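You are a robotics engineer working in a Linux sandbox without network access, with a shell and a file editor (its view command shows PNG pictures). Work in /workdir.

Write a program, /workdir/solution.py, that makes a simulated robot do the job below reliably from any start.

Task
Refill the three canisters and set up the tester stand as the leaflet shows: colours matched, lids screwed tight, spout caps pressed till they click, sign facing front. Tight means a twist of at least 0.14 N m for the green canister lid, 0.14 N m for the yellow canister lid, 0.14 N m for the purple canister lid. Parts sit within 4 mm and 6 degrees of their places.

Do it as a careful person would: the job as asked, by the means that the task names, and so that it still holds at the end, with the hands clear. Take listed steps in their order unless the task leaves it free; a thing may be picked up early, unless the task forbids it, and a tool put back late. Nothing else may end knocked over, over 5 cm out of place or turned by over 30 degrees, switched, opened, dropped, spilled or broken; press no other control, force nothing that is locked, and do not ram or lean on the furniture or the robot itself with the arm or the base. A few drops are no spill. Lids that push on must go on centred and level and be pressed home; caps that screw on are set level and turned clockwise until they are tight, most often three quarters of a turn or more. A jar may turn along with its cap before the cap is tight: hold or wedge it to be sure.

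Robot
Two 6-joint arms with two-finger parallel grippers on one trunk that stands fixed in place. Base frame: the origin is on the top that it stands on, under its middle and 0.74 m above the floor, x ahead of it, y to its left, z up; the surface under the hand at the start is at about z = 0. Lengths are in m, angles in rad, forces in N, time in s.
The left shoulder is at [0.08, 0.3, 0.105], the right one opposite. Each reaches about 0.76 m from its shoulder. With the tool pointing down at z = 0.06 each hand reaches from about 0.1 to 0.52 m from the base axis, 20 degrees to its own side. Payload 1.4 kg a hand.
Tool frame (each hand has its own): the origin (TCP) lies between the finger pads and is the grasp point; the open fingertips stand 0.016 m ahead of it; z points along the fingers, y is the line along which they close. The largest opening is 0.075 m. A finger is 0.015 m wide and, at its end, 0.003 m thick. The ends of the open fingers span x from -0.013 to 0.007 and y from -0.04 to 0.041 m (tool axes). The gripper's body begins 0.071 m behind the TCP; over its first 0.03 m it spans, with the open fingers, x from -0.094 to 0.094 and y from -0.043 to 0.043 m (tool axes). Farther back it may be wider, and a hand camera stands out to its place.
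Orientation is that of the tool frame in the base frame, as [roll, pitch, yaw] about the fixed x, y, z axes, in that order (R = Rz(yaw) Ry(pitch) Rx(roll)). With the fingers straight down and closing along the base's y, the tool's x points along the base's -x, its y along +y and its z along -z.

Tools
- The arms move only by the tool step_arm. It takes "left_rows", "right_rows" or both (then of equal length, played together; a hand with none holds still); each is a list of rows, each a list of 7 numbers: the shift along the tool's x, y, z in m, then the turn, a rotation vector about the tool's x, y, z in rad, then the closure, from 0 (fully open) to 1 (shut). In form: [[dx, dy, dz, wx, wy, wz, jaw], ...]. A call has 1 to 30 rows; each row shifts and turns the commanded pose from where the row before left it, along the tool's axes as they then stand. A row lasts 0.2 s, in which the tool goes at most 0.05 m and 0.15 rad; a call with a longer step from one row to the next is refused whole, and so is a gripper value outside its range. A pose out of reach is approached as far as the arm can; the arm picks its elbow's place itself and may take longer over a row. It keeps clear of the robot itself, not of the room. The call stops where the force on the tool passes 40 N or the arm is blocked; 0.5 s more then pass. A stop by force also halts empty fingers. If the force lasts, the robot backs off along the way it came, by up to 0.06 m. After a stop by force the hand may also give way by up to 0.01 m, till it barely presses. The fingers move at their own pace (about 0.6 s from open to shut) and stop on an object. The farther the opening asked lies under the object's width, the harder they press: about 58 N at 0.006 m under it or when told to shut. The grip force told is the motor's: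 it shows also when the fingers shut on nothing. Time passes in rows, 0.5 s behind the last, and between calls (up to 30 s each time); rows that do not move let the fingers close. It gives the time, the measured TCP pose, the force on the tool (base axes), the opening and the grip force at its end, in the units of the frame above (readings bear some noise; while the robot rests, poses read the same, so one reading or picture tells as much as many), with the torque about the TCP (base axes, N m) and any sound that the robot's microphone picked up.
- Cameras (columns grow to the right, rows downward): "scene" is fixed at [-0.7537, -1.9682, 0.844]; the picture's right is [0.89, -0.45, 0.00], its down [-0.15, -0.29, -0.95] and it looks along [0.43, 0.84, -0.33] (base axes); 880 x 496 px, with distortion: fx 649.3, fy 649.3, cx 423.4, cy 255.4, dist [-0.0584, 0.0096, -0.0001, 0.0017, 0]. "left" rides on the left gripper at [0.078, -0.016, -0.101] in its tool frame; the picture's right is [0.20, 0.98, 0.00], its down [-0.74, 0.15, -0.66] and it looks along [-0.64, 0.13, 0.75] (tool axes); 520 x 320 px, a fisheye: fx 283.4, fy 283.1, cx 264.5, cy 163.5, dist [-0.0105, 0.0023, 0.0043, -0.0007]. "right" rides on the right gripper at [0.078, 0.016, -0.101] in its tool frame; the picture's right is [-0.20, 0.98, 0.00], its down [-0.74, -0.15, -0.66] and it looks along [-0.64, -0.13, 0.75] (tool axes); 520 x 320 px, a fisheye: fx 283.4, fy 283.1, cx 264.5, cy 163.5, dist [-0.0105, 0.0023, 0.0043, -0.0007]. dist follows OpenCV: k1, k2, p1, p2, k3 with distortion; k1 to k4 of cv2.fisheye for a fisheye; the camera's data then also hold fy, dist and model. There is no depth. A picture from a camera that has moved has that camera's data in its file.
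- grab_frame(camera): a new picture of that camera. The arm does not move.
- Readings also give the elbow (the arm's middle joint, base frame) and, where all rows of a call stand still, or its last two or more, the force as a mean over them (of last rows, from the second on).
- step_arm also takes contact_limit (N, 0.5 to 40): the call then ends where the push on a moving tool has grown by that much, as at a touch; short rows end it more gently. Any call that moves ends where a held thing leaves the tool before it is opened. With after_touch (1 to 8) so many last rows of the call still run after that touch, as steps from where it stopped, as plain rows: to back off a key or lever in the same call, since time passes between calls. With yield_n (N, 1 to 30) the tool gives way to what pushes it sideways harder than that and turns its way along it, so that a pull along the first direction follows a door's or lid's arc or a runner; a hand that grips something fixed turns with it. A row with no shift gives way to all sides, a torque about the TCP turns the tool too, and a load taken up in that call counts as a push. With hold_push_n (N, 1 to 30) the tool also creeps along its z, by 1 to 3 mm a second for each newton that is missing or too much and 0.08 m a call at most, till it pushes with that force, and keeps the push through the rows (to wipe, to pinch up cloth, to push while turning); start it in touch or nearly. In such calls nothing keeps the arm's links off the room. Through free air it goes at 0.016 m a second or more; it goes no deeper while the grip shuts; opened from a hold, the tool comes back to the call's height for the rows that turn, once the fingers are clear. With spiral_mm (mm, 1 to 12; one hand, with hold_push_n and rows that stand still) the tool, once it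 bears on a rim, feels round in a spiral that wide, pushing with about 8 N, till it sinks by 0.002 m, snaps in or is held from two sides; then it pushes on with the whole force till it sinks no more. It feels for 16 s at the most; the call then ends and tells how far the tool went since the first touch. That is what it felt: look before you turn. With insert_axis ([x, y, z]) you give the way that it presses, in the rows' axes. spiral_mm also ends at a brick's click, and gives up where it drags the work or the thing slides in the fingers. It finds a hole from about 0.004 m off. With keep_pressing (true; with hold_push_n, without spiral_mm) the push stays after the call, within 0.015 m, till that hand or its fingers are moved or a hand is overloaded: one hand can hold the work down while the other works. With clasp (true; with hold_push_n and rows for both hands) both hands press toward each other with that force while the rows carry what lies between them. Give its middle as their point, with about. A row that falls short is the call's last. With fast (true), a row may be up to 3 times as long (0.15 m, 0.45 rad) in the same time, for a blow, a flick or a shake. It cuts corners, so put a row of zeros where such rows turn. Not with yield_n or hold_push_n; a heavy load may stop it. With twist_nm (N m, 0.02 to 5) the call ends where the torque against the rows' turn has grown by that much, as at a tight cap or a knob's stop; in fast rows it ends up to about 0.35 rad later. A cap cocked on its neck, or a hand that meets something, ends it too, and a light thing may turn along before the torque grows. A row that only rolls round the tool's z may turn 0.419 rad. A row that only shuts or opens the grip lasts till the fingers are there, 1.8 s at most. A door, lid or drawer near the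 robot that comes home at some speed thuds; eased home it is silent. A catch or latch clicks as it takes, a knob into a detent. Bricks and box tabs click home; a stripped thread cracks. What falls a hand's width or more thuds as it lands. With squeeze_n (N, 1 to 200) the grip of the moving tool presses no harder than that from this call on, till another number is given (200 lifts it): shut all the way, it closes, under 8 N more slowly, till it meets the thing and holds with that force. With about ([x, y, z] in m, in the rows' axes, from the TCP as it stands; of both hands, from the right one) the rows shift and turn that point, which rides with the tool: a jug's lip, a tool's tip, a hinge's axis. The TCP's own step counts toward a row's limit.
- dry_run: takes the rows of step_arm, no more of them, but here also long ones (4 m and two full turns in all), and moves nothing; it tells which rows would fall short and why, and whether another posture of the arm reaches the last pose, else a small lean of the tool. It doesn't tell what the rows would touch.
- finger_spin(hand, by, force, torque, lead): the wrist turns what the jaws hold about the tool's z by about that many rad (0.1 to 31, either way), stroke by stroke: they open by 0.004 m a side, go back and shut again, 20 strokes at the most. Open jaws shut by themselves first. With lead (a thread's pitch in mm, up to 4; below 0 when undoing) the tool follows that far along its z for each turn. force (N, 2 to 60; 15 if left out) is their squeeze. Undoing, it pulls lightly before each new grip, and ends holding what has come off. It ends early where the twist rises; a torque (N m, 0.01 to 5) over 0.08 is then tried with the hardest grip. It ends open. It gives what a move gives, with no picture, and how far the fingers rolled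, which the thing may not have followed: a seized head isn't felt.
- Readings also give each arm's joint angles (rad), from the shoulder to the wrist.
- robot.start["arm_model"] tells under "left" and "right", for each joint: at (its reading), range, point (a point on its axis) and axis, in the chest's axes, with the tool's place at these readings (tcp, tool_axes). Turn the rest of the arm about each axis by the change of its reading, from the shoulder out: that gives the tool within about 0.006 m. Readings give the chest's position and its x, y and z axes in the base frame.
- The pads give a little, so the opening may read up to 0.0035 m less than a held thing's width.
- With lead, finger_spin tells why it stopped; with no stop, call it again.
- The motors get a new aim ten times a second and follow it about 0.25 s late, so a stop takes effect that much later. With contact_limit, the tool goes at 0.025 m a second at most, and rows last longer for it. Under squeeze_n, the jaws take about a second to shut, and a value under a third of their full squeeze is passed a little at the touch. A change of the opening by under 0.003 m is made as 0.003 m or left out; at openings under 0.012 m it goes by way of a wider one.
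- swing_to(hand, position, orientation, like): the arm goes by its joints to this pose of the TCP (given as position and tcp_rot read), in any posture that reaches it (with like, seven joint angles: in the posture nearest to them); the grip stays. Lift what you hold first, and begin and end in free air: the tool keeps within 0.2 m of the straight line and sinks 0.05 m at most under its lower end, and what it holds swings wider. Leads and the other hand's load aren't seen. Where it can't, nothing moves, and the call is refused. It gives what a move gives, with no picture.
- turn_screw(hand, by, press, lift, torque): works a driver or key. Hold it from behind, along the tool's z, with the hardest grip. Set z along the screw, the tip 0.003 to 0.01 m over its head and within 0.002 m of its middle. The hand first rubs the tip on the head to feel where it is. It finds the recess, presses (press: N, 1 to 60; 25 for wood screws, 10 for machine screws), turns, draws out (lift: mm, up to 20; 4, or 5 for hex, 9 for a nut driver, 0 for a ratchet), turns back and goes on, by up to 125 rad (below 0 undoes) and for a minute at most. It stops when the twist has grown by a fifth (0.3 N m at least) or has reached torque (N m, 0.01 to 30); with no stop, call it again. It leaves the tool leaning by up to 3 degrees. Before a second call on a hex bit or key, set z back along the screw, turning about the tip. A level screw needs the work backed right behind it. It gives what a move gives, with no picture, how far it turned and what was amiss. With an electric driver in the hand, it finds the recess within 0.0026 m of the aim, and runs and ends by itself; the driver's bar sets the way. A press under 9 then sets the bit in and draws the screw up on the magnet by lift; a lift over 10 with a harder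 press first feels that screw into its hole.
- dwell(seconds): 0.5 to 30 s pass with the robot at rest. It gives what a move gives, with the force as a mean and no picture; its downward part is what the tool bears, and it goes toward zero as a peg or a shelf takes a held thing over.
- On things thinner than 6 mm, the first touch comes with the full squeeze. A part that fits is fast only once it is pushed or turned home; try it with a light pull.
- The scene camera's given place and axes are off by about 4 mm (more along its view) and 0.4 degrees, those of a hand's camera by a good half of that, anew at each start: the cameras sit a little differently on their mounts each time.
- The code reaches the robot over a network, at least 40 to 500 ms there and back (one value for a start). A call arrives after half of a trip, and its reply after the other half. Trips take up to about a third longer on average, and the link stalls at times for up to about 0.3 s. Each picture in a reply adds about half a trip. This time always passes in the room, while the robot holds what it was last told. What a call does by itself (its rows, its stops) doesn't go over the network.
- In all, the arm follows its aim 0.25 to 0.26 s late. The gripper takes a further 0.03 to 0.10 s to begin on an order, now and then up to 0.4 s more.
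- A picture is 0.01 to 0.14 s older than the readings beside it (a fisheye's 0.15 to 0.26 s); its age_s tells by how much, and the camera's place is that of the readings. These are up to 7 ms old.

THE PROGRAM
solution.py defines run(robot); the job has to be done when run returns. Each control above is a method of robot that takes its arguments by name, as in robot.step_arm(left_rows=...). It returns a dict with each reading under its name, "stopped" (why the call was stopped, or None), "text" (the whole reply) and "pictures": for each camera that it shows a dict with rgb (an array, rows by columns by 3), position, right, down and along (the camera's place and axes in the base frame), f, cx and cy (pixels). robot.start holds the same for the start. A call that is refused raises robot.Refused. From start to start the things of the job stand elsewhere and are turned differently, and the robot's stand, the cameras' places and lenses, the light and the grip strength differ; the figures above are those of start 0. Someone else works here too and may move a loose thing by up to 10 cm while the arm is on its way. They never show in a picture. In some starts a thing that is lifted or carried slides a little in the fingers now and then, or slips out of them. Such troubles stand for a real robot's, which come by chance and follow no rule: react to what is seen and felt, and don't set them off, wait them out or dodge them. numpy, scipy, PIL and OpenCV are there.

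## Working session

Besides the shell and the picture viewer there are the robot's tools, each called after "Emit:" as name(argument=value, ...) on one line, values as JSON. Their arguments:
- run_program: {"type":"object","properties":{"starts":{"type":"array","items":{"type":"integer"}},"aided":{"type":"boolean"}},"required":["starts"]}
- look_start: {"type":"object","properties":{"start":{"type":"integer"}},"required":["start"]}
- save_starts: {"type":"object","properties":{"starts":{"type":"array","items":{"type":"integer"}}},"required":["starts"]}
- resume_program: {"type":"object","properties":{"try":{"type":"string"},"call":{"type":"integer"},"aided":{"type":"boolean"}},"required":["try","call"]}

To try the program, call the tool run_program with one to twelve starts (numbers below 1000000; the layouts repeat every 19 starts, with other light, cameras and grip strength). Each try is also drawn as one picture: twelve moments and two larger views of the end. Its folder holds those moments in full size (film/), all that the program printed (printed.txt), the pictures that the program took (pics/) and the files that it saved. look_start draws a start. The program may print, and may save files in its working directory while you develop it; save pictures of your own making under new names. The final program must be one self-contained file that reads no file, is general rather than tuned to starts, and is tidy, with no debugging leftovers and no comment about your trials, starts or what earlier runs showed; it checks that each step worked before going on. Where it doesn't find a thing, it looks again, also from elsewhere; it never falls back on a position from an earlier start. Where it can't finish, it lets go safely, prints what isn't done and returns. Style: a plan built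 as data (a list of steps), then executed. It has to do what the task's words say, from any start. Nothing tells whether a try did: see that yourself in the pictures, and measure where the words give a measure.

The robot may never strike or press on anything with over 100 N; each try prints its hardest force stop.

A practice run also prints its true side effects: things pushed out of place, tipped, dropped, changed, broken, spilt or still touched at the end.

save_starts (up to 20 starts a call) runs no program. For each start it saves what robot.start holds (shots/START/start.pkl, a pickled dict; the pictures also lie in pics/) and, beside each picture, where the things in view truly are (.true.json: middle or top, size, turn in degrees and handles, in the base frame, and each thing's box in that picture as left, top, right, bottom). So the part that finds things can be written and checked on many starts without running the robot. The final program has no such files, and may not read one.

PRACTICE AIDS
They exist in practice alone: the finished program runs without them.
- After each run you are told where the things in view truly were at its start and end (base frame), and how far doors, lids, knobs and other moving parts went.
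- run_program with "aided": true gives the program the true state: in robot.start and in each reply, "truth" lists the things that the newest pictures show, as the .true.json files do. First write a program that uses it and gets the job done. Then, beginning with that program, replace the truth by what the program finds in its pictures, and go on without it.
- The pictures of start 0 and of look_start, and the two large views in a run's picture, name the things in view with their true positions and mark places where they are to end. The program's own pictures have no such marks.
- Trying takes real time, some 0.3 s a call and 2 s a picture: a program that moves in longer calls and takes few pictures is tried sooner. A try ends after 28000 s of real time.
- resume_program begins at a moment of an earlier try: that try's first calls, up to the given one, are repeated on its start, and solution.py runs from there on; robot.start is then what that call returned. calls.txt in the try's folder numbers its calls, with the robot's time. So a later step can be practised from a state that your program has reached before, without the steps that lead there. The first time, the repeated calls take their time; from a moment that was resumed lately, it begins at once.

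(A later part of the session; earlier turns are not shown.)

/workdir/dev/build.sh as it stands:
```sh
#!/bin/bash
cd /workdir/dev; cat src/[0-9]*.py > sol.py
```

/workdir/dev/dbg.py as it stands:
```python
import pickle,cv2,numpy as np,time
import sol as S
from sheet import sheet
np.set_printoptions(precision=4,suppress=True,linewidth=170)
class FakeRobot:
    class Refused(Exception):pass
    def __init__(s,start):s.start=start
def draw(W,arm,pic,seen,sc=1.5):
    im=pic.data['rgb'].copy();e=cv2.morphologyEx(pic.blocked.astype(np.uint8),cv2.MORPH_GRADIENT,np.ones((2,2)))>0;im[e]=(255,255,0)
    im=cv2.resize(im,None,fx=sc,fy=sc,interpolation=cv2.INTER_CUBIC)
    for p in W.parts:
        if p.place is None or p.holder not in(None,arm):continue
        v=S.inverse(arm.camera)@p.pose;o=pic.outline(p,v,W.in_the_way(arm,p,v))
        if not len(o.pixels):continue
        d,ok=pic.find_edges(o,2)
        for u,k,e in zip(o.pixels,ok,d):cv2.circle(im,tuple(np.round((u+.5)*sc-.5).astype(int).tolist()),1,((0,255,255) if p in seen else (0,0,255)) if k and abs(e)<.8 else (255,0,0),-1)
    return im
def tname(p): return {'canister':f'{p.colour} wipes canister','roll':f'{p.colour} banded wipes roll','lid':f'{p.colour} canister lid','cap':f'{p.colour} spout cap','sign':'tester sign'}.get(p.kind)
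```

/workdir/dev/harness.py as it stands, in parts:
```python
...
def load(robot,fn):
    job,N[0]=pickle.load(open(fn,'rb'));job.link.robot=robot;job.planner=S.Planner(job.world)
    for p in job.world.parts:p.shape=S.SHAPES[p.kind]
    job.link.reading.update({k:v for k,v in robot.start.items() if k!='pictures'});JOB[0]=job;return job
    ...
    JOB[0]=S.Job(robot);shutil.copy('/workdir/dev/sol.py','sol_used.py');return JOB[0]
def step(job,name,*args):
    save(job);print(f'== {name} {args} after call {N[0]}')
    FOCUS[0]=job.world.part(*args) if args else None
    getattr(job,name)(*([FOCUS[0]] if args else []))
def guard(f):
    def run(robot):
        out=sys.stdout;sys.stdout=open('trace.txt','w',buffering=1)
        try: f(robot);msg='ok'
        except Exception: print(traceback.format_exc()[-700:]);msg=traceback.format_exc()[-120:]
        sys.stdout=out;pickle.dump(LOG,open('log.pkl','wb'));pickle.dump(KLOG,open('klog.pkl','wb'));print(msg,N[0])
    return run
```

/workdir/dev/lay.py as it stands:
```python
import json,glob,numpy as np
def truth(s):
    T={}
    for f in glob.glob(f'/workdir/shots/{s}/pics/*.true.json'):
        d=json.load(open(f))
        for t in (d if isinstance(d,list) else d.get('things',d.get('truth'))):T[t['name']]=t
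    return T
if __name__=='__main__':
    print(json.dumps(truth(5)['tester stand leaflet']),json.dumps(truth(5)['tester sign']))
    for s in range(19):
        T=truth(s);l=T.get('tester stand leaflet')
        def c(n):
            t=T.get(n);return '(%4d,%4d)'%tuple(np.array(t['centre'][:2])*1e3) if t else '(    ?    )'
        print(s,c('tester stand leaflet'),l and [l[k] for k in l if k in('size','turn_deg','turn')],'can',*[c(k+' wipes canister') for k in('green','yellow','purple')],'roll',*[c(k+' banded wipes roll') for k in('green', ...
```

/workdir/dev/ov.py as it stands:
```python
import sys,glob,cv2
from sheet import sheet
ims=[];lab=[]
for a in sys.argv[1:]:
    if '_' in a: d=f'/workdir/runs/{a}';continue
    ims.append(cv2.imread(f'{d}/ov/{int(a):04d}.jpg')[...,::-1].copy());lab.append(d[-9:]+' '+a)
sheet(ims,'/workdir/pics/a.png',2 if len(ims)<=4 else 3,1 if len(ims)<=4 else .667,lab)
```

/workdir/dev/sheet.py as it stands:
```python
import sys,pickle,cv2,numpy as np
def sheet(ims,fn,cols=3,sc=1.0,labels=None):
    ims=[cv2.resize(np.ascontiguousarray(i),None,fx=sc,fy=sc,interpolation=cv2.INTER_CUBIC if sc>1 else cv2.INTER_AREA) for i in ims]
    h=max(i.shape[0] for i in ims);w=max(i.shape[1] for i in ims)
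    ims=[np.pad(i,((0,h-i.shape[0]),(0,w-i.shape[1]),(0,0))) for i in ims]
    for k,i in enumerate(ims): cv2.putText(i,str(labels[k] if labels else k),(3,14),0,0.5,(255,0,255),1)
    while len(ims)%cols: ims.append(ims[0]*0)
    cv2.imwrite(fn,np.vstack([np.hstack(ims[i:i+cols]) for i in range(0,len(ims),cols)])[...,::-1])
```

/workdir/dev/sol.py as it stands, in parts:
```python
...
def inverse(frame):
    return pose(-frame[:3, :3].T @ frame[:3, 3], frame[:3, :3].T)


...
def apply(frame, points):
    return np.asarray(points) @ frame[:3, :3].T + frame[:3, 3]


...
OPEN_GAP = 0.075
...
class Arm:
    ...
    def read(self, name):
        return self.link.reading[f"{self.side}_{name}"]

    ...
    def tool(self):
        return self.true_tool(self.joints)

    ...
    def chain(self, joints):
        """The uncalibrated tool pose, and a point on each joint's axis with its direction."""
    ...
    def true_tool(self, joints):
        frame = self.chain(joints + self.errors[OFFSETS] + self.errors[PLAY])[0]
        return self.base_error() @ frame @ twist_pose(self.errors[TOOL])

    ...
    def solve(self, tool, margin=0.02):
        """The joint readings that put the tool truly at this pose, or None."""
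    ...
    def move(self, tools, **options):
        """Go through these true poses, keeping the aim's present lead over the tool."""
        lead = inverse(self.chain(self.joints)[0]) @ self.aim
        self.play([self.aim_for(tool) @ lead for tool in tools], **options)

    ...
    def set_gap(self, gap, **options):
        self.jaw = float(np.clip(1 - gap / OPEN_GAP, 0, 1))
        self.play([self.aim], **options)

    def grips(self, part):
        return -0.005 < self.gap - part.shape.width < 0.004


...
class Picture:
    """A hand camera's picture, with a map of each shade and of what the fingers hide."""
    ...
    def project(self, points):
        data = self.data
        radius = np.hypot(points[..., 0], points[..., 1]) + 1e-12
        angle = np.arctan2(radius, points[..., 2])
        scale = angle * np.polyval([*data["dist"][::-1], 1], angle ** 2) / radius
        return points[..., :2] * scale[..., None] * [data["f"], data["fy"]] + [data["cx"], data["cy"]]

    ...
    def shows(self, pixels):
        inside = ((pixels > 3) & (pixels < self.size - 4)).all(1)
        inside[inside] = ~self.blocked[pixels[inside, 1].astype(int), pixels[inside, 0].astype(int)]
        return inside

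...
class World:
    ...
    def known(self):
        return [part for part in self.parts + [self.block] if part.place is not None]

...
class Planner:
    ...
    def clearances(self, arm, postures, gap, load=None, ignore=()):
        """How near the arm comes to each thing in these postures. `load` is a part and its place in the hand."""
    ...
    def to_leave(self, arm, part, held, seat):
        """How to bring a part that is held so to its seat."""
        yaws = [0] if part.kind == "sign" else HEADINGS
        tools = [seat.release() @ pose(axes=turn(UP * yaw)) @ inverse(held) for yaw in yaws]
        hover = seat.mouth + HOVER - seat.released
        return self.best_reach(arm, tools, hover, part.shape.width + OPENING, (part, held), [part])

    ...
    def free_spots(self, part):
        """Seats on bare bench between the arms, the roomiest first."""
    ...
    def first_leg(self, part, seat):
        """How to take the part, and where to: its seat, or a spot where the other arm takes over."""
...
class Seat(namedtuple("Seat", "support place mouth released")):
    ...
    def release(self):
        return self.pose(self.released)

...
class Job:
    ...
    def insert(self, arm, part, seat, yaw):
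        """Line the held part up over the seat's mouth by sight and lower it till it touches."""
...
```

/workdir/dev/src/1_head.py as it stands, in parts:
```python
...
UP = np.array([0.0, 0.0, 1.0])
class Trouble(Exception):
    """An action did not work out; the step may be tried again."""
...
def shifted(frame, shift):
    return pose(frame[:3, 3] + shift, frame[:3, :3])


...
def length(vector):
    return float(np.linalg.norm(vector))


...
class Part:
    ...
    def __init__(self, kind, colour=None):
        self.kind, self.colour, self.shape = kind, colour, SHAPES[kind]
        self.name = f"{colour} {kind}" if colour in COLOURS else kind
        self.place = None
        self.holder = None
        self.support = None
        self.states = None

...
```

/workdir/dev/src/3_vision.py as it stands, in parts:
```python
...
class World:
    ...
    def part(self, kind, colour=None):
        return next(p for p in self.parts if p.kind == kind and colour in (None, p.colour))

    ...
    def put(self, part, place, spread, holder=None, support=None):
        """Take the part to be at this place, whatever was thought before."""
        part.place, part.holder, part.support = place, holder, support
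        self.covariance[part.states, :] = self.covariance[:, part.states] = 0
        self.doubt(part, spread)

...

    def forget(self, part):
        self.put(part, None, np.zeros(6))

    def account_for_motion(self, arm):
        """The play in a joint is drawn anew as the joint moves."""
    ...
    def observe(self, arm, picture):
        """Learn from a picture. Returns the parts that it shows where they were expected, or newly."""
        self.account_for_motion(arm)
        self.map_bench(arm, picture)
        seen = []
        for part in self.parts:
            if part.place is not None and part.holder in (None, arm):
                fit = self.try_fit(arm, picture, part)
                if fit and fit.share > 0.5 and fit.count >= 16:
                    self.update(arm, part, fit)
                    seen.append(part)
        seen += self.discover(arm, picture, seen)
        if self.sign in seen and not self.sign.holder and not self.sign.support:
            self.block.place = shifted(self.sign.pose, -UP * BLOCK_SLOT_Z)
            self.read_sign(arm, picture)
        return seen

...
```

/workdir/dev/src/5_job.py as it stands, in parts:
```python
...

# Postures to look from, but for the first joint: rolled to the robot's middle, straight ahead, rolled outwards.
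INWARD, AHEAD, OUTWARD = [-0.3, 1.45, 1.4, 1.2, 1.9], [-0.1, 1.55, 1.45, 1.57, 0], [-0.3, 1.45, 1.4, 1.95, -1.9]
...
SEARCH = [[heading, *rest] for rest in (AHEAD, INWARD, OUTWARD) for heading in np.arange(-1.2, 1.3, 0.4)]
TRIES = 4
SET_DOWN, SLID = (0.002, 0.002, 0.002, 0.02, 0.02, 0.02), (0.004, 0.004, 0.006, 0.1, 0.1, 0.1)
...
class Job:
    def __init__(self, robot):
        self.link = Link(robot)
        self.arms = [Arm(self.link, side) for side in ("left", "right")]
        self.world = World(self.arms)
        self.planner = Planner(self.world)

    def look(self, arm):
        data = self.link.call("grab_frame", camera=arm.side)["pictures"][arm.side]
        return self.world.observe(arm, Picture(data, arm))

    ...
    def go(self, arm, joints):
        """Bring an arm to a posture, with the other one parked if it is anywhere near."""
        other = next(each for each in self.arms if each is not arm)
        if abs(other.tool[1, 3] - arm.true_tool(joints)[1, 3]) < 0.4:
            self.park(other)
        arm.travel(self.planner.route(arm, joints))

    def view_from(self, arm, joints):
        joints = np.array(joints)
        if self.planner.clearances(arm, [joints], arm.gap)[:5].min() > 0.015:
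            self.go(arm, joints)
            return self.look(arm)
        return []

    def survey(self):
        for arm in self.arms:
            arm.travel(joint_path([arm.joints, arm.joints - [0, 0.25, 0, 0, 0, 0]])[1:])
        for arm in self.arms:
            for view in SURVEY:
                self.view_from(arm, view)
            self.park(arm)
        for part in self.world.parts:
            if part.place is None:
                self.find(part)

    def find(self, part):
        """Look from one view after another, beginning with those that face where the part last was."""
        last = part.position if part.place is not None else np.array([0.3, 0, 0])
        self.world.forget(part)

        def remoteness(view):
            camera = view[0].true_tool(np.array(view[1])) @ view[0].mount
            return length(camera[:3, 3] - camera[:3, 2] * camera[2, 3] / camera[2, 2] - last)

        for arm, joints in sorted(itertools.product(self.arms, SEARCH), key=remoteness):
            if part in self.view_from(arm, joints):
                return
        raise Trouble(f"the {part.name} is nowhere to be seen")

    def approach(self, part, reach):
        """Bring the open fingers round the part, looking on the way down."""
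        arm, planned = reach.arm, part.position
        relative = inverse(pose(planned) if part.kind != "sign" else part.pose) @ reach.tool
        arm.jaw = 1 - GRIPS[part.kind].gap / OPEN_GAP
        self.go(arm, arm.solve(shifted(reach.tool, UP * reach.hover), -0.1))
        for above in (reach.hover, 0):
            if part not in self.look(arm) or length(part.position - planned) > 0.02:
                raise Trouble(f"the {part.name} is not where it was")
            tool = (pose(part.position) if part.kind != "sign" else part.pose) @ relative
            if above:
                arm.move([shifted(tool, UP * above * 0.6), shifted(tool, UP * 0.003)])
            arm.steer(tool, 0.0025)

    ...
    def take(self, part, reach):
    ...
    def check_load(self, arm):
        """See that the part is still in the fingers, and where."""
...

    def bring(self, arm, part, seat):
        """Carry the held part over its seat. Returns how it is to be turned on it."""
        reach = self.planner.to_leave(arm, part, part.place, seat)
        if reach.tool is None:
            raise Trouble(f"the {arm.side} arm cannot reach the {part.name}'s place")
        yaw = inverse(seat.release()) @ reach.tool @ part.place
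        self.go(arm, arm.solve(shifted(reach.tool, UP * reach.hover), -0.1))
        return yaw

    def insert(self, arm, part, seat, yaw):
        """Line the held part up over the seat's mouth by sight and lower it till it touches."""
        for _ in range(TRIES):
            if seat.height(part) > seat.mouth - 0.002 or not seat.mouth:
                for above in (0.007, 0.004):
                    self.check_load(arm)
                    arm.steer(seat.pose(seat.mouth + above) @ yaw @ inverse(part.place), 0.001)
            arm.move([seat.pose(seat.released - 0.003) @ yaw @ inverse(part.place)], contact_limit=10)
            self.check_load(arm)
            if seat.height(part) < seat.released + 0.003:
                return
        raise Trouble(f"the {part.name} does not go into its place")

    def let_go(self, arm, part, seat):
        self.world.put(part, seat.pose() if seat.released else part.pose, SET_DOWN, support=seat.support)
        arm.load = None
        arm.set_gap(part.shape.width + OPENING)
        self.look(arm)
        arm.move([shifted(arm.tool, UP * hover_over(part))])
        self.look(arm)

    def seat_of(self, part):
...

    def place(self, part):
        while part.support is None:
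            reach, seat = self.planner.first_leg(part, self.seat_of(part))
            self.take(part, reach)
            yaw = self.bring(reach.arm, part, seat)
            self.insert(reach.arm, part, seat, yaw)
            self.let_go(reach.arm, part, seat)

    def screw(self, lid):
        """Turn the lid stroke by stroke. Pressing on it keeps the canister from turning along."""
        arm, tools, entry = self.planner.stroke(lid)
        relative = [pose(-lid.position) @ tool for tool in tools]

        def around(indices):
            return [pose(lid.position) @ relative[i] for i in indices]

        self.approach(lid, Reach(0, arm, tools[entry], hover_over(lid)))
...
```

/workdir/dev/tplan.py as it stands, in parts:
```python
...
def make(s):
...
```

View /workdir/pics/a.png

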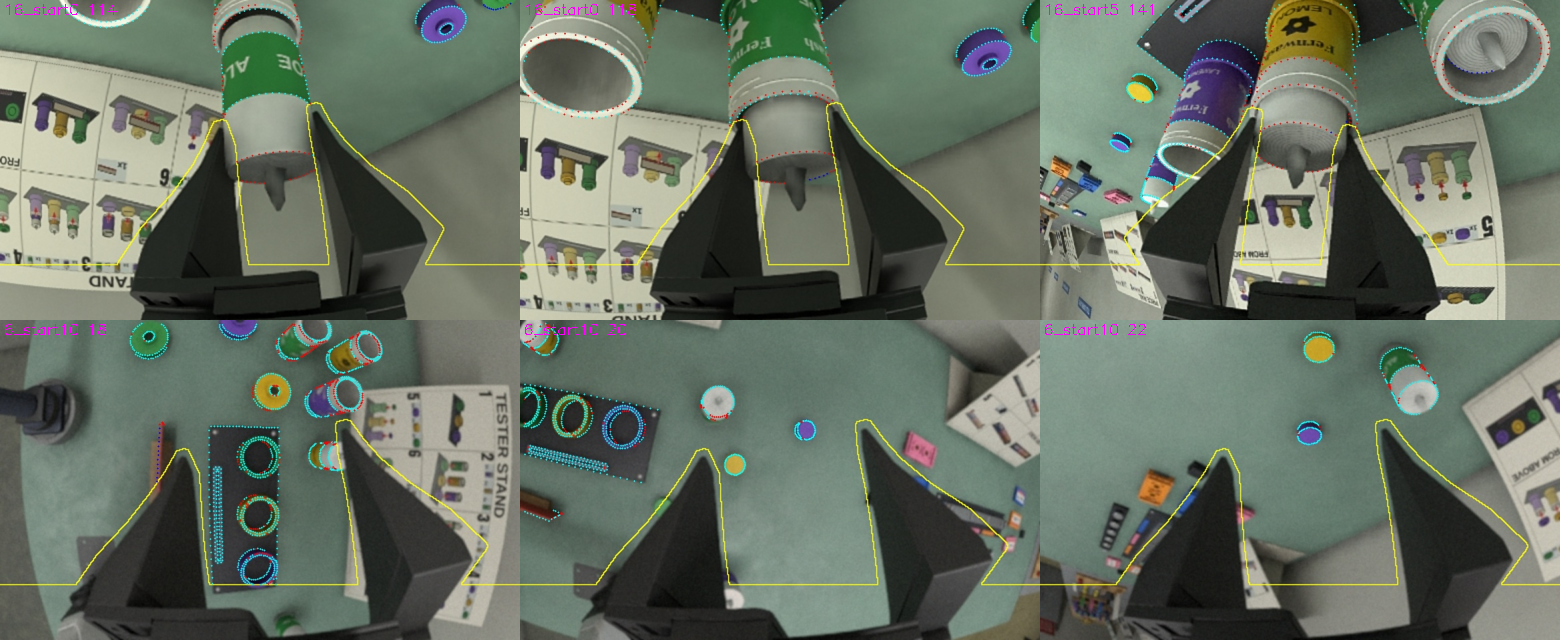

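```bash
cd /workdir/dev; cat > cover.py <<'E'
from tplan import *
import itertools
J=make(5);st=pickle.load(open('../shots/5/start.pkl','rb'))
pics={a.side:S.Picture(st['pictures'][a.side],a) for a in J.arms}
G=np.array(list(itertools.product(np.arange(.06,.56,.02),np.arange(-.76,.82,.02),[.035])))
def vis(a,q,z=.035):
    cam=a.true_tool(np.array(q))@a.mount;P=G.copy();P[:,2]=z;ok=np.ones(len(P),bool);pic=pics[a.side]
    for d in ([0,0,0],[.02,0,0],[-.02,0,0],[0,.02,0],[0,-.02,0],[0,0,.03]):
        L=S.apply(S.inverse(cam),P+d);ok&=pic.shows(pic.project(L))&(L[:,2]>0)
    r=P-cam[:3,3];d=np.linalg.norm(r,axis=1);return ok&(d<.52)&(-r[:,2]/d<np.cos(np.radians(17)))&(-r[:,2]/d>.35)
def show(views):
    C=sum(vis(a,q).astype(int) for a in J.arms for q in views).reshape(25,-1)
    for i in range(24,-1,-2): print('%.2f'%(.06+.02*i),''.join(str(min(c,9)) if c else '.' for c in C[i,::-1]))
if __name__=='__main__':
    show(S.SURVEY);print();show(S.SEARCH)
    pts=np.array([t['centre'][:2] for s in range(19) for n,t in lay.truth(s).items() if any(k in n for k in('wipes','spout','canister lid'))])
    H=np.zeros((13,79),int)
    for x,y in pts:H[int(np.clip(round((x-.06)/.04),0,12)),int(np.clip(round((y+.76)/.02),0,78))]+=1
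    print()
    for i in range(12,-1,-1):print('%.2f'%(.06+.04*i),''.join(str(min(c,9)) if c else '.' for c in H[i,::-1]))
E
python3 cover.py
```

```text
0.54 ........11132111113233333334321113444343443344431111333333333231111121111......
0.50 ......111244443222444555544432123344455555564443321334445554434322334331111....
0.46 ....1122344444433225666655554545565555677776555655354555556664423344444432111..
0.42 ....122333444444324455555655544555566678888666655544545655555542344444433322...
0.38 ......233444444333445555444444455665567687775556554444344555554333444444332....
0.34 .......234444432223354333323434445445676676655554444432233355432223344443211...
0.30 1111...122333332222232111..123444333357767753343444321..111231222233333331..111
0.26 11111112332233322....1.....112222123456666654322222221..........223333233211111
0.22 11111112222222221.....11..11222221233356664333222222211..........22222222111111
0.18 1111111122222211.......1122111222133433443434332222221221..1.....11222221111111
0.14 1111111111111........11.11131122113333222222333232212322.111........11111111111
0.10 111111111121.......1111112221221212222211222222121222221111111.......1211111111
0.06 ...........111111.........11122222332222222333322232211............111211111...

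0.54 .........124345555545558766656555865533243334557665655567865545555444221.......
0.50 .....1212355568767766789987766678876676899776668886667779996657766875442212....
0.46 ...12233445555899988999999999999999999999999999999999899999997889986555443222..
0.42 ..11344555667899989999888999988999999999999999999998999989999989999765555544311
0.38 .113347667778788878886678897667999999999999999999977777887778887898777776673331
0.34 1134444788878876567755546766556999999999999999999868666654555676667787888755442
0.30 1333344678878885543432122232435789999999999999998764423122123334558887899544332
0.26 23335546776566654211.1.11112445568999999999999998564431111...112556666677645533
0.22 2344555776556432211...121134445555799999999999875554443111.....1.23455567655544
0.18 3345666666655411...111243454445555798999999999765545444432121....11454565666655
0.14 333355544444311111111232344656655566577747766765656676463422111....134444565533
0.10 22223453334331.....1224456766656677866555656688755578665443221.....133433353222
0.06 22222343333432111..222222.55565566774444244567756778663..12222.....234433443222

0.54 .......................11......1............................1..................
0.50 .............1.....1.11.11...21.1.1..................1...1..1...1..............
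0.46 ......................1......311.......111..1..1112.......11...................
0.42 ..1.....1.....11..23..111..12..1122..11.......11.11.21..............1..........
0.38 .............1........13223...1...3...2.......1.1.1.112..11122...1.............
0.34 ...................1...1...1....2..............1.22...1.11.1....1....1.........
0.30 ..............1.11.2...2111.2...221.............1...1..1...21.2................
0.26 ...1.....1...1.....2......11311.....................2.1.1....11...........1....
0.22 .................1..1........2..1.......2....14..111.121..11.......1...........
0.18 .................1....111.212.2..21........1..111111...12...2.1..1.............
0.14 ..................................1....12...1...2.....1.........111............
0.10 ....................................1.1.....12.................................
0.06 ...............................................................................
```

```bash
cd /workdir/dev; cat > /tmp/c2.py <<'E'
import sys;sys.path.insert(0,'/workdir/dev')
import cover as C
from cover import *
R=np.array([.10,.13,.16,.2,.25,.3]);A=np.radians(np.arange(-180,180,4))
a=J.arms[0]
C.G=np.array([[.06+r*np.cos(t),.3+r*np.sin(t),.035] for r in R for t in A])
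res=[]
for q in itertools.product([0],(-.9,-.6,-.3,0),(1.2,1.45,1.7,1.95),(1.2,1.45),(1.0,1.2,1.57,1.95,2.2),(-1.9,-1.3,0,1.3,1.9)):
    q=np.array(q);T=a.true_tool(q)
    if T[2,3]<.19:continue
    cl=J.planner.clearances(a,[q],.075,ignore=J.arms+J.world.known())
    if cl[4]<.03:continue
    v=vis(a,q).reshape(len(R),-1);w=v.sum(1)*4
    res.append((np.minimum(w,70).sum()+w[1:].min(),q,w,T[:3,3],[int(np.degrees(A[k].mean())) if k.any() else None for k in v]))
for r in sorted(res,key=lambda r:-r[0])[:10]:print(r[1],r[2],r[3].round(2),r[4])
E
python3 /tmp/c2.py
```

```text
[ 0.   -0.6   1.95  1.45  1.95  1.3 ] [ 92  92  96 104  92  84] [0.23 0.32 0.2 ] [68, 68, 70, 70, 70, 69]
[ 0.   -0.9   1.95  1.45  1.95  1.3 ] [80 80 88 92 96 80] [0.19 0.32 0.24] [62, 66, 70, 72, 70, 73]
[ 0.    0.    1.7   1.45  2.2  -1.9 ] [84 84 80 92 80 76] [0.34 0.43 0.21] [122, 116, 101, 78, 72, 68]
[ 0.   -0.3   1.7   1.45  1.95  1.3 ] [72 80 88 92 96 72] [0.29 0.32 0.22] [54, 57, 62, 64, 66, 56]
[ 0.   -0.6   1.7   1.45  1.2   1.9 ] [68 68 96 72 76 84] [0.25 0.2  0.32] [-104, -108, -71, -46, -27, -23]
[ 0.   -0.6   1.95  1.45  1.57  1.3 ] [168 112  80  80  68  68] [0.23 0.26 0.2 ] [50, 61, 59, 49, 28, 20]
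[ 0.   -0.3   1.7   1.45  1.57  1.9 ] [196 120  68 108  88  68] [0.32 0.26 0.23] [-70, -71, -40, 0, 9, 28]
[ 0.   -0.6   1.7   1.45  1.95  1.3 ] [56 68 76 84 88 76] [0.25 0.32 0.28] [46, 56, 59, 64, 66, 59]
[ 0.   -0.3   1.7   1.45  1.   -1.9 ] [64 80 84 88 84 64] [0.31 0.25 0.24] [-50, -62, -68, -74, -72, -62]
[ 0.   -0.9   1.95  1.45  1.2   1.9 ] [ 32  88  92  84 104 104] [0.2  0.2  0.28] [-73, -59, -55, -33, -25, -39]
```

```bash
cd /workdir/dev; python3 - <<'E'
p='src/1_head.py';s=open(p).read()
s=s.replace('''        self.place = None
        self.holder = None
''','''        self.place = None
        self.lost_at = np.array([0.3, 0, 0])
        self.holder = None
''')
open(p,'w').write(s)
p='src/3_vision.py';s=open(p).read()
s=s.replace('''    def forget(self, part):
        self.put(part, None, np.zeros(6))
''','''    def forget(self, part):
        part.lost_at = part.position
        self.put(part, None, np.zeros(6))
''')
s=s.replace('''            if part.place is not None and part.holder in (None, arm):
''','''            if part.place is not None and part.holder in (None, arm) and not (part.kind == "roll" and part.support):
''')
open(p,'w').write(s)

p='src/5_job.py';s=open(p).read()
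a=s.index('# Postures to look');b=s.index('TRIES = 4')
s=s[:a]+'''# Postures to look from, but for the first joint: to the robot's middle, straight ahead, outwards and round the arm's foot.
INWARD, AHEAD = [-0.3, 1.45, 1.4, 1.2, 1.9], [-0.1, 1.55, 1.45, 1.57, 0]
OUTWARD, NEAR = [-0.3, 1.45, 1.4, 1.95, -1.9], [-0.6, 1.7, 1.45, 1.95, 1.3]
SURVEY = [[heading, *rest] for rest, headings in ((INWARD, (0.55, 0, -0.8)), (NEAR, (-1.0, 0.2)), (AHEAD, (0.6, 0, -0.6)),
                                                  (OUTWARD, (-0.4, 0.8))) for heading in headings]
SEARCH = [[heading, *rest] for rest in (AHEAD, INWARD, OUTWARD, NEAR) for heading in np.arange(-1.2, 1.3, 0.4)]
'''+s[b:]
a=s.index('        for part in self.world.parts:\n            if part.place is None:\n                self.find');b=s.index('    def approach(')
s=s[:a]+'''        for part in self.world.parts:
            self.find(part)

    def find(self, part):
        """Unless it is known where the part is, look from view after view, first towards where it was lost."""
        def remoteness(view):
            camera = view[0].true_tool(np.array(view[1])) @ view[0].mount
            return length(camera[:3, 3] - camera[:3, 2] * camera[2, 3] / camera[2, 2] - part.lost_at * [1, 1, 0])

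        for arm, joints in sorted(itertools.product(self.arms, SEARCH), key=remoteness):
            if part.place is None:
                self.view_from(arm, joints)
        if part.place is None:
            raise Trouble(f"the {part.name} is nowhere to be seen")

'''+s[b:]
s=s.replace('''            if part not in self.look(arm) or length(part.position - planned) > 0.02:
                raise Trouble(f"the {part.name} is not where it was")
''','''            if part not in self.look(arm) and not part.support:
                self.world.forget(part)
            if part.place is None or length(part.position - planned) > 0.02:
                raise Trouble(f"the {part.name} is not where it was")
''')
s=s.replace('''contact_limit=10)
            self.check_load(arm)
''','''contact_limit=10)
            self.look(arm)
''')
a=s.index('    def place(self');b=s.index('    def screw(')
s=s[:a]+'''    def put_down(self, part, seats):
        """Leave the held part at the first of these seats that its arm reaches."""
        arm = part.holder
        for seat in seats:
            reach = self.planner.to_leave(arm, part, part.place, seat)
            if reach.tool is not None:
                yaw = inverse(seat.release()) @ reach.tool @ part.place
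                self.go(arm, arm.solve(shifted(reach.tool, UP * reach.hover), -0.1))
                self.insert(arm, part, seat, yaw)
                return self.let_go(arm, part, seat)
        raise Trouble(f"there is nowhere to put the {part.name}")

    def place(self, part):
        """Bring a part to its seat, by way of the bench if one grip will not do."""
        for _ in range(TRIES):
            seat = self.seat_of(part)
            if not part.holder:
                self.find(part)
                reach, seat = self.planner.first_leg(part, seat)
                self.take(part, reach)
            self.put_down(part, [seat] + self.planner.free_spots(part))
            if part.support:
                return
        raise Trouble(f"the {part.name} does not get to its place")

'''+s[b:]
a=s.index('    def bring(self');b=s.index('    def insert(')
s=s[:a]+s[b:]
s+='''
    def recover(self):
        """After a mishap, give up what is no longer held and raise the hands."""
        for arm in self.arms:
            if arm.load and not arm.grips(arm.load):
                self.world.forget(arm.load)
                arm.load = None
            arm.aim = arm.chain(arm.joints)[0]
            if not arm.load and arm.jaw == 1:
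                arm.set_gap(OPEN_GAP)
            for rise in (0.06, 0.04, 0.02):
                if arm.tool[2, 3] < 0.17 and arm.solve(shifted(arm.tool, UP * rise), 0) is not None:
                    arm.move([shifted(arm.tool, UP * rise)])
                    break

    def attempt(self, action, *arguments):
        """Carry out an action, trying again after each mishap. Returns the last mishap if it never works."""
        for count in range(TRIES):
            try:
                if count:
                    self.recover()
                action(self, *arguments)
                return None
            except Trouble as trouble:
                mishap = str(trouble)
                print(mishap)
        return mishap
'''
open(p,'w').write(s)
p='harness.py';s=open(p).read()
s=s.replace("    getattr(job,name)(*([FOCUS[0]] if args else []))","    m=job.attempt(getattr(S.Job,name),*([FOCUS[0]] if args else []))\n    if m: raise RuntimeError(m)")
s=s.replace("def step(","_T=S.Trouble.__init__\nTR=[]\ndef _ti(self,*a): Exception.__init__(self,*a);print('!! TROUBLE',*a);TR.append(f'{N[0]}:{a[0][-45:]}')\nS.Trouble.__init__=_ti\ndef step(")
s=s.replace("print(msg,N[0])","print(msg,N[0],TR[:6])").replace("msg=traceback.format_exc()[-120:]","msg=traceback.format_exc()[-80:]")
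open(p,'w').write(s)
E
./build.sh; python3 cover.py | head -27
```

```text
0.54 ........11132111113344333334321113444343443344431111333333344331111121111......
0.50 ......111244443223555655544432123344455555564443321334445555545422334331111....
0.46 ....1122344444444336776655554545565555677776555655354555556775534444444432111..
0.42 ....122333444555435566555655544555566678888666655544545655566653455444433322...
0.38 ......233444555444556655444444455665567687775556554444344556665444555444332....
0.34 .......234445543334465433323434445445676676655554444432233466543334454443211...
0.30 1111...122333343333343211..123444333357767753343444321..112342333343333331..111
0.26 11111112332344433111121....112222123456666654322222221....111111334444233211111
0.22 111111122233333321111122..11222221233356664333222222211..1111111133333322111111
0.18 2111111122333322111111121221112221334334434343322222212211121111122333321111111
0.14 2222221111222111111112212113112211333322222233323221232212221111111122211112222
0.10 1222222222432111111211111222122121222221122222212122222111122211111123322222222
0.06 ..11111111133333211111....11122222332222222333322232211....11112222333322222111

0.54 .........124345565545569877656555865533243334557665655678965545555444221.......
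0.50 .....1212355569878777899998877789987776899777779997778889997757877975442212....
0.46 ...12233445566999999999999999999999999999999999999999999999998999997555443222..
0.42 ..11344665678999999999999999999999999999999999999999999999999999999875556544311
0.38 .113347778989899999998999999889999999999999999999999999999999999999888887773331
0.34 1134445899999987799988879988778999999999999999999989888887888999878899999865442
0.30 1333355789999998887865455454656899999999999999999886645355456777889999999654332
0.26 2344565788779998865544344334666679999999999999999676653344334556999998788755544
0.22 2355677887789876644344454356656666799999999999886665665344344444467788778777655
0.18 3356788889988855444444566776556655798999999999765656566765554444455887897887766
0.14 3344666667787554444445544567676555665777477667656567886957554443334578776776644
0.10 2223456446777544433454445676665667786655565668875557866544545544444576764464332
0.06 3334455455676544433453222.55565566774444244567756778663..1255533333677755555433
```

Emit:
run_program(starts=[5,0,7,10], aided=true)

```text
start 5: the program ran to its end; ended at 706 s after 403 calls; force stops 0; side effects: none; picture: runs/017_start5/film.png
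truly, at the start (base frame, m): green wipes canister middle [0.415, 0.334, 0.05], turned -91.0 degrees; green banded wipes roll middle [0.168, -0.121, 0.051], turned -60.0 degrees; yellow wipes canister middle [0.414, 0.424, 0.05], turned -52.0 degrees; yellow banded wipes roll middle [0.426, 0.036, 0.051], turned 80.0 degrees; purple wipes canister middle [0.452, 0.18, 0.05], turned -180.0 degrees; purple banded wipes roll middle [0.401, -0.269, 0.051], turned 162.0 degrees; tester sign middle [0.167, 0.059, 0.028], turned -100.0 degrees; green canister lid middle [0.305, 0.476, 0.012], turned -97.0 degrees; green spout cap middle [0.376, -0.166, 0.007], turned -164.0 degrees; yellow canister lid middle [0.207, 0.222, 0.012], turned -72.0 degrees; yellow spout cap middle [0.296, -0.166, 0.007], turned -12.0 degrees; purple canister lid middle [0.325, 0.333, 0.012], turned -84.0 degrees; purple spout cap middle [0.332, -0.317, 0.007], turned -108.0 degrees; black end cap middle [0.315, -0.525, 0.009], turned -98.0 degrees; tester stand leaflet middle [0.589, -0.08, 0.133], turned -91.0 degrees; slotted block middle [0.167, 0.059, 0.008], turned -100.0 degrees
truly, at the end (base frame, m): green wipes canister middle [0.336, 0.124, 0.056], turned 15.0 degrees; green banded wipes roll middle [0.335, 0.124, 0.061], turned 124.0 degrees; yellow wipes canister middle [0.336, 0.031, 0.056], turned 74.0 degrees; yellow banded wipes roll middle [0.335, 0.031, 0.061], turned -128.0 degrees; purple wipes canister middle [0.335, -0.065, 0.056], turned -45.0 degrees; purple banded wipes roll middle [0.334, -0.065, 0.061], turned 29.0 degrees; tester sign middle [0.167, 0.059, 0.028], turned -100.0 degrees; green canister lid middle [0.336, 0.124, 0.104], turned -156.0 degrees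; green spout cap middle [0.376, -0.166, 0.007], turned -164.0 degrees; yellow canister lid middle [0.336, 0.031, 0.104], turned -140.0 degrees; yellow spout cap middle [0.296, -0.166, 0.007], turned -12.0 degrees; purple canister lid middle [0.335, -0.065, 0.104], turned -49.0 degrees; purple spout cap middle [0.332, -0.317, 0.007], turned -108.0 degrees; tester stand leaflet middle [0.589, -0.08, 0.133], turned -91.0 degrees; slotted block middle [0.167, 0.059, 0.008], turned -100.0 degrees
ok 403 []

start 0: the program ran to its end; ended at 105 s after 69 calls; force stops 0; side effects: testers tub green is still touched; picture: runs/017_start0/film.png
truly, at the start (base frame, m): green wipes canister middle [0.419, 0.25, 0.05], turned -79.0 degrees; green banded wipes roll middle [0.472, -0.172, 0.051], turned -39.0 degrees; yellow wipes canister middle [0.368, 0.336, 0.05], turned 29.0 degrees; purple wipes canister middle [0.427, 0.141, 0.05], turned 10.0 degrees; purple banded wipes roll middle [0.379, -0.338, 0.051], turned -111.0 degrees; green canister lid middle [0.167, 0.243, 0.012], turned -91.0 degrees; green spout cap middle [0.225, -0.272, 0.007], turned 65.0 degrees; yellow canister lid middle [0.175, 0.148, 0.012], turned -103.0 degrees; yellow spout cap middle [0.263, -0.422, 0.007], turned -73.0 degrees; purple canister lid middle [0.256, 0.239, 0.012], turned -106.0 degrees; purple spout cap middle [0.23, -0.548, 0.007], turned 95.0 degrees; tester stand leaflet middle [0.621, -0.05, 0.133], turned -89.0 degrees; black end cap middle [0.315, -0.625, 0.009], turned -98.0 degrees; blue label back middle [0.355, -0.725, 0.009], turned -86.0 degrees; pink label back middle [0.44, -0.725, 0.009], turned -96.0 degrees
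truly, at the end (base frame, m): green wipes canister middle [0.339, 0.022, 0.084], turned -124.0 degrees; green banded wipes roll middle [0.472, -0.172, 0.051], turned -39.0 degrees; yellow wipes canister middle [0.368, 0.336, 0.05], turned 29.0 degrees; yellow banded wipes roll middle [0.124, -0.173, 0.051], turned 150.0 degrees; purple wipes canister middle [0.427, 0.141, 0.05], turned 10.0 degrees; purple banded wipes roll middle [0.379, -0.338, 0.051], turned -111.0 degrees; tester sign middle [0.187, -0.099, 0.028], turned -91.0 degrees; green canister lid middle [0.167, 0.243, 0.012], turned -91.0 degrees; green spout cap middle [0.225, -0.272, 0.007], turned 65.0 degrees; yellow canister lid middle [0.175, 0.148, 0.012], turned -103.0 degrees; yellow spout cap middle [0.263, -0.422, 0.007], turned -73.0 degrees; purple spout cap middle [0.23, -0.548, 0.007], turned 95.0 degrees; slotted block middle [0.187, -0.099, 0.008], turned -91.0 degrees; tester stand leaflet middle [0.621, -0.05, 0.133], turned -89.0 degrees
m)
          ^^^^^^^^^^^^^^^^^^^^^
RuntimeError: the green canister has slipped
 69 ['57:the green canister has slipped', '61:the green canister has slipped', '65:the green canister has slipped', '69:the green canister has slipped']

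start 7: the program ran to its end; ended at 257 s after 113 calls; force stops 0; side effects: none; picture: runs/017_start7/film.png
truly, at the start (base frame, m): green wipes canister middle [0.41, 0.639, 0.05], turned -96.0 degrees; green banded wipes roll middle [0.096, 0.089, 0.051], turned -128.0 degrees; yellow wipes canister middle [0.404, 0.751, 0.05], turned -71.0 degrees; yellow banded wipes roll middle [0.224, 0.005, 0.051], turned 129.0 degrees; purple wipes canister middle [0.377, 0.539, 0.05], turned -89.0 degrees; purple banded wipes roll middle [0.183, 0.202, 0.051], turned 102.0 degrees; tester sign middle [0.2, 0.429, 0.028], turned -89.0 degrees; green canister lid middle [0.27, 0.738, 0.012], turned -104.0 degrees; green spout cap middle [0.293, 0.141, 0.007], turned -116.0 degrees; yellow canister lid middle [0.285, 0.526, 0.012], turned -83.0 degrees; yellow spout cap middle [0.382, 0.125, 0.007], turned -40.0 degrees; purple canister lid middle [0.259, 0.628, 0.012], turned -158.0 degrees; purple spout cap middle [0.173, -0.137, 0.007], turned 13.0 degrees; blue label back middle [0.355, -0.325, 0.009], turned -86.0 degrees; pink label back middle [0.44, -0.325, 0.009], turned -96.0 degrees; black end cap middle [0.315, -0.225, 0.009], turned -98.0 degrees
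truly, at the end (base frame, m): green wipes canister middle [0.336, 0.424, 0.056], turned -127.0 degrees; green banded wipes roll middle [0.096, 0.089, 0.051], turned -128.0 degrees; yellow wipes canister middle [0.404, 0.751, 0.05], turned -71.0 degrees; yellow banded wipes roll middle [0.224, 0.005, 0.051], turned 129.0 degrees; purple wipes canister middle [0.377, 0.539, 0.05], turned -89.0 degrees; purple banded wipes roll middle [0.183, 0.202, 0.051], turned 102.0 degrees; tester sign middle [0.2, 0.429, 0.028], turned -89.0 degrees; green canister lid middle [0.27, 0.738, 0.012], turned -104.0 degrees; green spout cap middle [0.293, 0.141, 0.007], turned -116.0 degrees; yellow canister lid middle [0.285, 0.526, 0.012], turned -83.0 degrees; yellow spout cap middle [0.382, 0.125, 0.007], turned -40.0 degrees; purple canister lid middle [0.259, 0.628, 0.012], turned -158.0 degrees; purple spout cap middle [0.173, -0.137, 0.007], turned 13.0 degrees; black end cap middle [0.315, -0.225, 0.009], turned -98.0 degrees; orange label back middle [0.27, -0.325, 0.009], turned -87.0 degrees; slotted block middle [0.2, 0.429, 0.008], turned -89.0 degrees
^^^^^^^^^^^^^^^^
RuntimeError: no way to bring the yellow canister to its place
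 113 ['112:way to bring the yellow canister to its place', '113:way to bring the yellow canister to its place', '113:way to bring the yellow canister to its place', '113:way to bring the yellow canister to its place']

start 10: the program ran to its end; ended at 713 s after 404 calls; force stops 0; side effects: none; picture: runs/017_start10/film.png
truly, at the start (base frame, m): green wipes canister middle [0.398, 0.127, 0.05], turned -106.0 degrees; green banded wipes roll middle [0.394, -0.399, 0.051], turned 179.0 degrees; yellow wipes canister middle [0.499, 0.116, 0.05], turned -38.0 degrees; yellow banded wipes roll middle [0.45, -0.071, 0.051], turned -100.0 degrees; purple wipes canister middle [0.453, 0.026, 0.05], turned 2.0 degrees; purple banded wipes roll middle [0.12, -0.473, 0.051], turned -148.0 degrees; tester sign middle [0.18, -0.1, 0.028], turned -93.0 degrees; green canister lid middle [0.153, 0.118, 0.012], turned -120.0 degrees; green spout cap middle [0.227, -0.354, 0.007], turned -56.0 degrees; yellow canister lid middle [0.36, 0.035, 0.012], turned -108.0 degrees; yellow spout cap middle [0.318, -0.45, 0.007], turned 135.0 degrees; purple canister lid middle [0.298, 0.159, 0.012], turned -68.0 degrees; purple spout cap middle [0.402, -0.555, 0.007], turned -152.0 degrees; tester stand leaflet middle [0.625, -0.153, 0.133], turned -88.0 degrees; slotted block middle [0.18, -0.1, 0.008], turned -93.0 degrees
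truly, at the end (base frame, m): green wipes canister middle [0.335, -0.076, 0.056], turned 17.0 degrees; green banded wipes roll middle [0.335, -0.075, 0.061], turned 17.0 degrees; yellow wipes canister middle [0.335, -0.171, 0.056], turned 70.0 degrees; yellow banded wipes roll middle [0.336, -0.17, 0.061], turned 66.0 degrees; purple wipes canister middle [0.337, -0.266, 0.056], turned 153.0 degrees; purple banded wipes roll middle [0.336, -0.265, 0.061], turned 91.0 degrees; tester sign middle [0.18, -0.1, 0.028], turned -93.0 degrees; green canister lid middle [0.335, -0.076, 0.104], turned 47.0 degrees; green spout cap middle [0.227, -0.354, 0.007], turned -56.0 degrees; yellow canister lid middle [0.335, -0.171, 0.104], turned 133.0 degrees; yellow spout cap middle [0.318, -0.45, 0.007], turned 135.0 degrees; purple canister lid middle [0.337, -0.266, 0.104], turned -68.0 degrees; purple spout cap middle [0.402, -0.555, 0.007], turned -152.0 degrees; slotted block middle [0.18, -0.1, 0.008], turned -93.0 degrees; tester stand leaflet middle [0.625, -0.153, 0.133], turned -88.0 degrees
ok 404 []
```

```bash
cd /workdir/runs; grep -E "look|==|contact_limit|!!" 017_start0/trace.txt | sed -n 20,30p | cut -c1-200 | sed 's/  */ /g'; echo; grep -E "look|==|contact_limit|!!" 017_start7/trace.txt | sed -n '1,10p;20,32p' | cut -c1-120 | sed 's/  */ /g'; ls 017_start5/ck* 017_start10/ck* | tail -30 | tr '\n' ' '; cd ../dev; python3 ov.py 017_start0 $(grep look ../runs/017_start0/trace.txt | sed -n '23,26p' | cut -d' ' -f1 | tr -d '#')
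```

```text
#42 look l d0.6/0.10 [gcan ycan pcan] true[0.419, 0.25, 0.05] tilt0
#45 look l d1.5/0.23 [gcan ycan pcan] held[-2.1 0.4 6.7] true[0.414, 0.249, 0.101] tilt1
#47 look l d0.9/0.42 [ sta pcan grol prol gcap ycap] seat[ 3.4 0.9 44.2] tilt[-0.9 -0.2] held[-2.1 0.4 6.7] true[0.337, 0.026, 0.093] tilt1
#48 look l d1.1/0.39 [ sta gcan pcan grol prol gcap ycap] seat[ 1. 2.4 41.9] tilt[-1.8 0.6] held[ 1.7 -0.1 6.6] true[0.337, 0.026, 0.093] tilt1
#51 look l d0.9/0.13 [ sta gcan pcan grol prol gcap ycap] seat[-1.3 -1.5 30.3] tilt[0.3 0.2] held[ 1.6 -0.1 6.9] true[0.337, 0.022, 0.082] tilt1
#54 e/put_down/insert/move 1 {'contact_limit': 10} l p[318.3 27.6 112.7] F[-3. 2. -1.] M[0.02, 0.03, -0.01] g51.3/14.5 stopped in row 1 (left hand): the force on the tool changed by as much as was ask
#55 look l d0.5/0.07 [ sta pcan grol prol gcap ycap] seat[-6.8 4. 25.6] tilt[-0.2 0.5] held[ 1.6 -0.1 6.9] true[0.333, 0.026, 0.078] tilt5
#56 look l d0.1/0.02 [ sta pcan grol prol gcap ycap] seat[-6.8 4. 25.6] tilt[-0.2 0.5] held[ 1.6 -0.1 6.9] true[0.333, 0.025, 0.078] tilt5
#57 look l d0.8/0.25 [ sta pcan grol prol gcap ycap] seat[-5.7 3. 26. ] tilt[-0.3 0.7] held[ 1.6 -0.1 6.9] true[0.334, 0.025, 0.078] tilt5
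!! TROUBLE the green canister has slipped
#60 look l d0.5/0.27 [ sta pcan grol prol gcap ycap] seat[ 3. -5.2 43.9] tilt[-1.1 1.3] held[ 1.6 -0.1 6.9] true[0.342, 0.017, 0.091] tilt5

== survey () after call 0
#6 look l d8.3/2.06 [gcap ycap pcap]
#8 look l d13.3/2.56 [gcap ycap pcap sta yrol]
#10 look l d4.0/1.11 [ sta ylid plid]
#12 look l d3.8/0.21 [ sta yrol gcap ycap pcap]
#14 look l d1.6/0.62 [ sta ylid plid ycap ycan pcan]
#16 look l d1.1/0.12 [ sta ylid plid pcan glid gcan]
#18 look l d2.4/0.16 [ sta ylid plid gcan pcan]
#20 look l d1.6/0.42 [ sta yrol gcap ycap pcap]
#23 look r d9.4/2.39 [yrol gcap ycap pcap grol]
#44 look l d3.4/0.69 [ sta grol yrol gcap ycap pcap]
#47 look r d0.5/0.30 [grol yrol prol gcap ycap]
#49 look r d0.7/0.14 [yrol gcap ycap]
#52 look l d0.7/0.28 [ sta yrol prol gcap ycap pcap]
#55 look r d1.5/0.31 [grol yrol prol gcap ycap pcap]
#58 look l d0.8/0.32 [ sta grol yrol ycap pcap]
#61 look r d2.0/0.11 [ sta grol yrol prol gcap ycap]
#64 look l d0.2/0.30 [ sta ylid ycap]
#67 look r d0.9/0.20 [grol yrol ycap pcap]
#69 look r d0.7/0.28 [ sta grol yrol prol gcap ycap]
#71 look r d0.8/0.13 []
#74 look l d0.7/0.13 [ sta yrol prol gcap ycap pcap]
#76 look l d0.5/0.35 [ sta yrol gcap ycap pcap]
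017_start10/ck0000.pkl 017_start10/ck0037.pkl 017_start10/ck0061.pkl 017_start10/ck0082.pkl 017_start10/ck0102.pkl 017_start10/ck0123.pkl 017_start10/ck0144.pkl 017_start10/ck0164.pkl 017_start10/ck0187.pkl 017_start10/ck0244.pkl 017_start10/ck0266.pkl 017_start10/ck0325.pkl 017_start10/ck0345.pkl 017_start10/ck0404.pkl 017_start5/ck0000.pkl 017_start5/ck0041.pkl 017_start5/ck0064.pkl 017_start5/ck0085.pkl 017_start5/ck0105.pkl 017_start5/ck0127.pkl 017_start5/ck0149.pkl 017_start5/ck0174.pkl 017_start5/ck0198.pkl 017_start5/ck0255.pkl 017_start5/ck0276.pkl 017_start5/ck0329.pkl 017_start5/ck0350.pkl 017_start5/ck0403.pkl 
```

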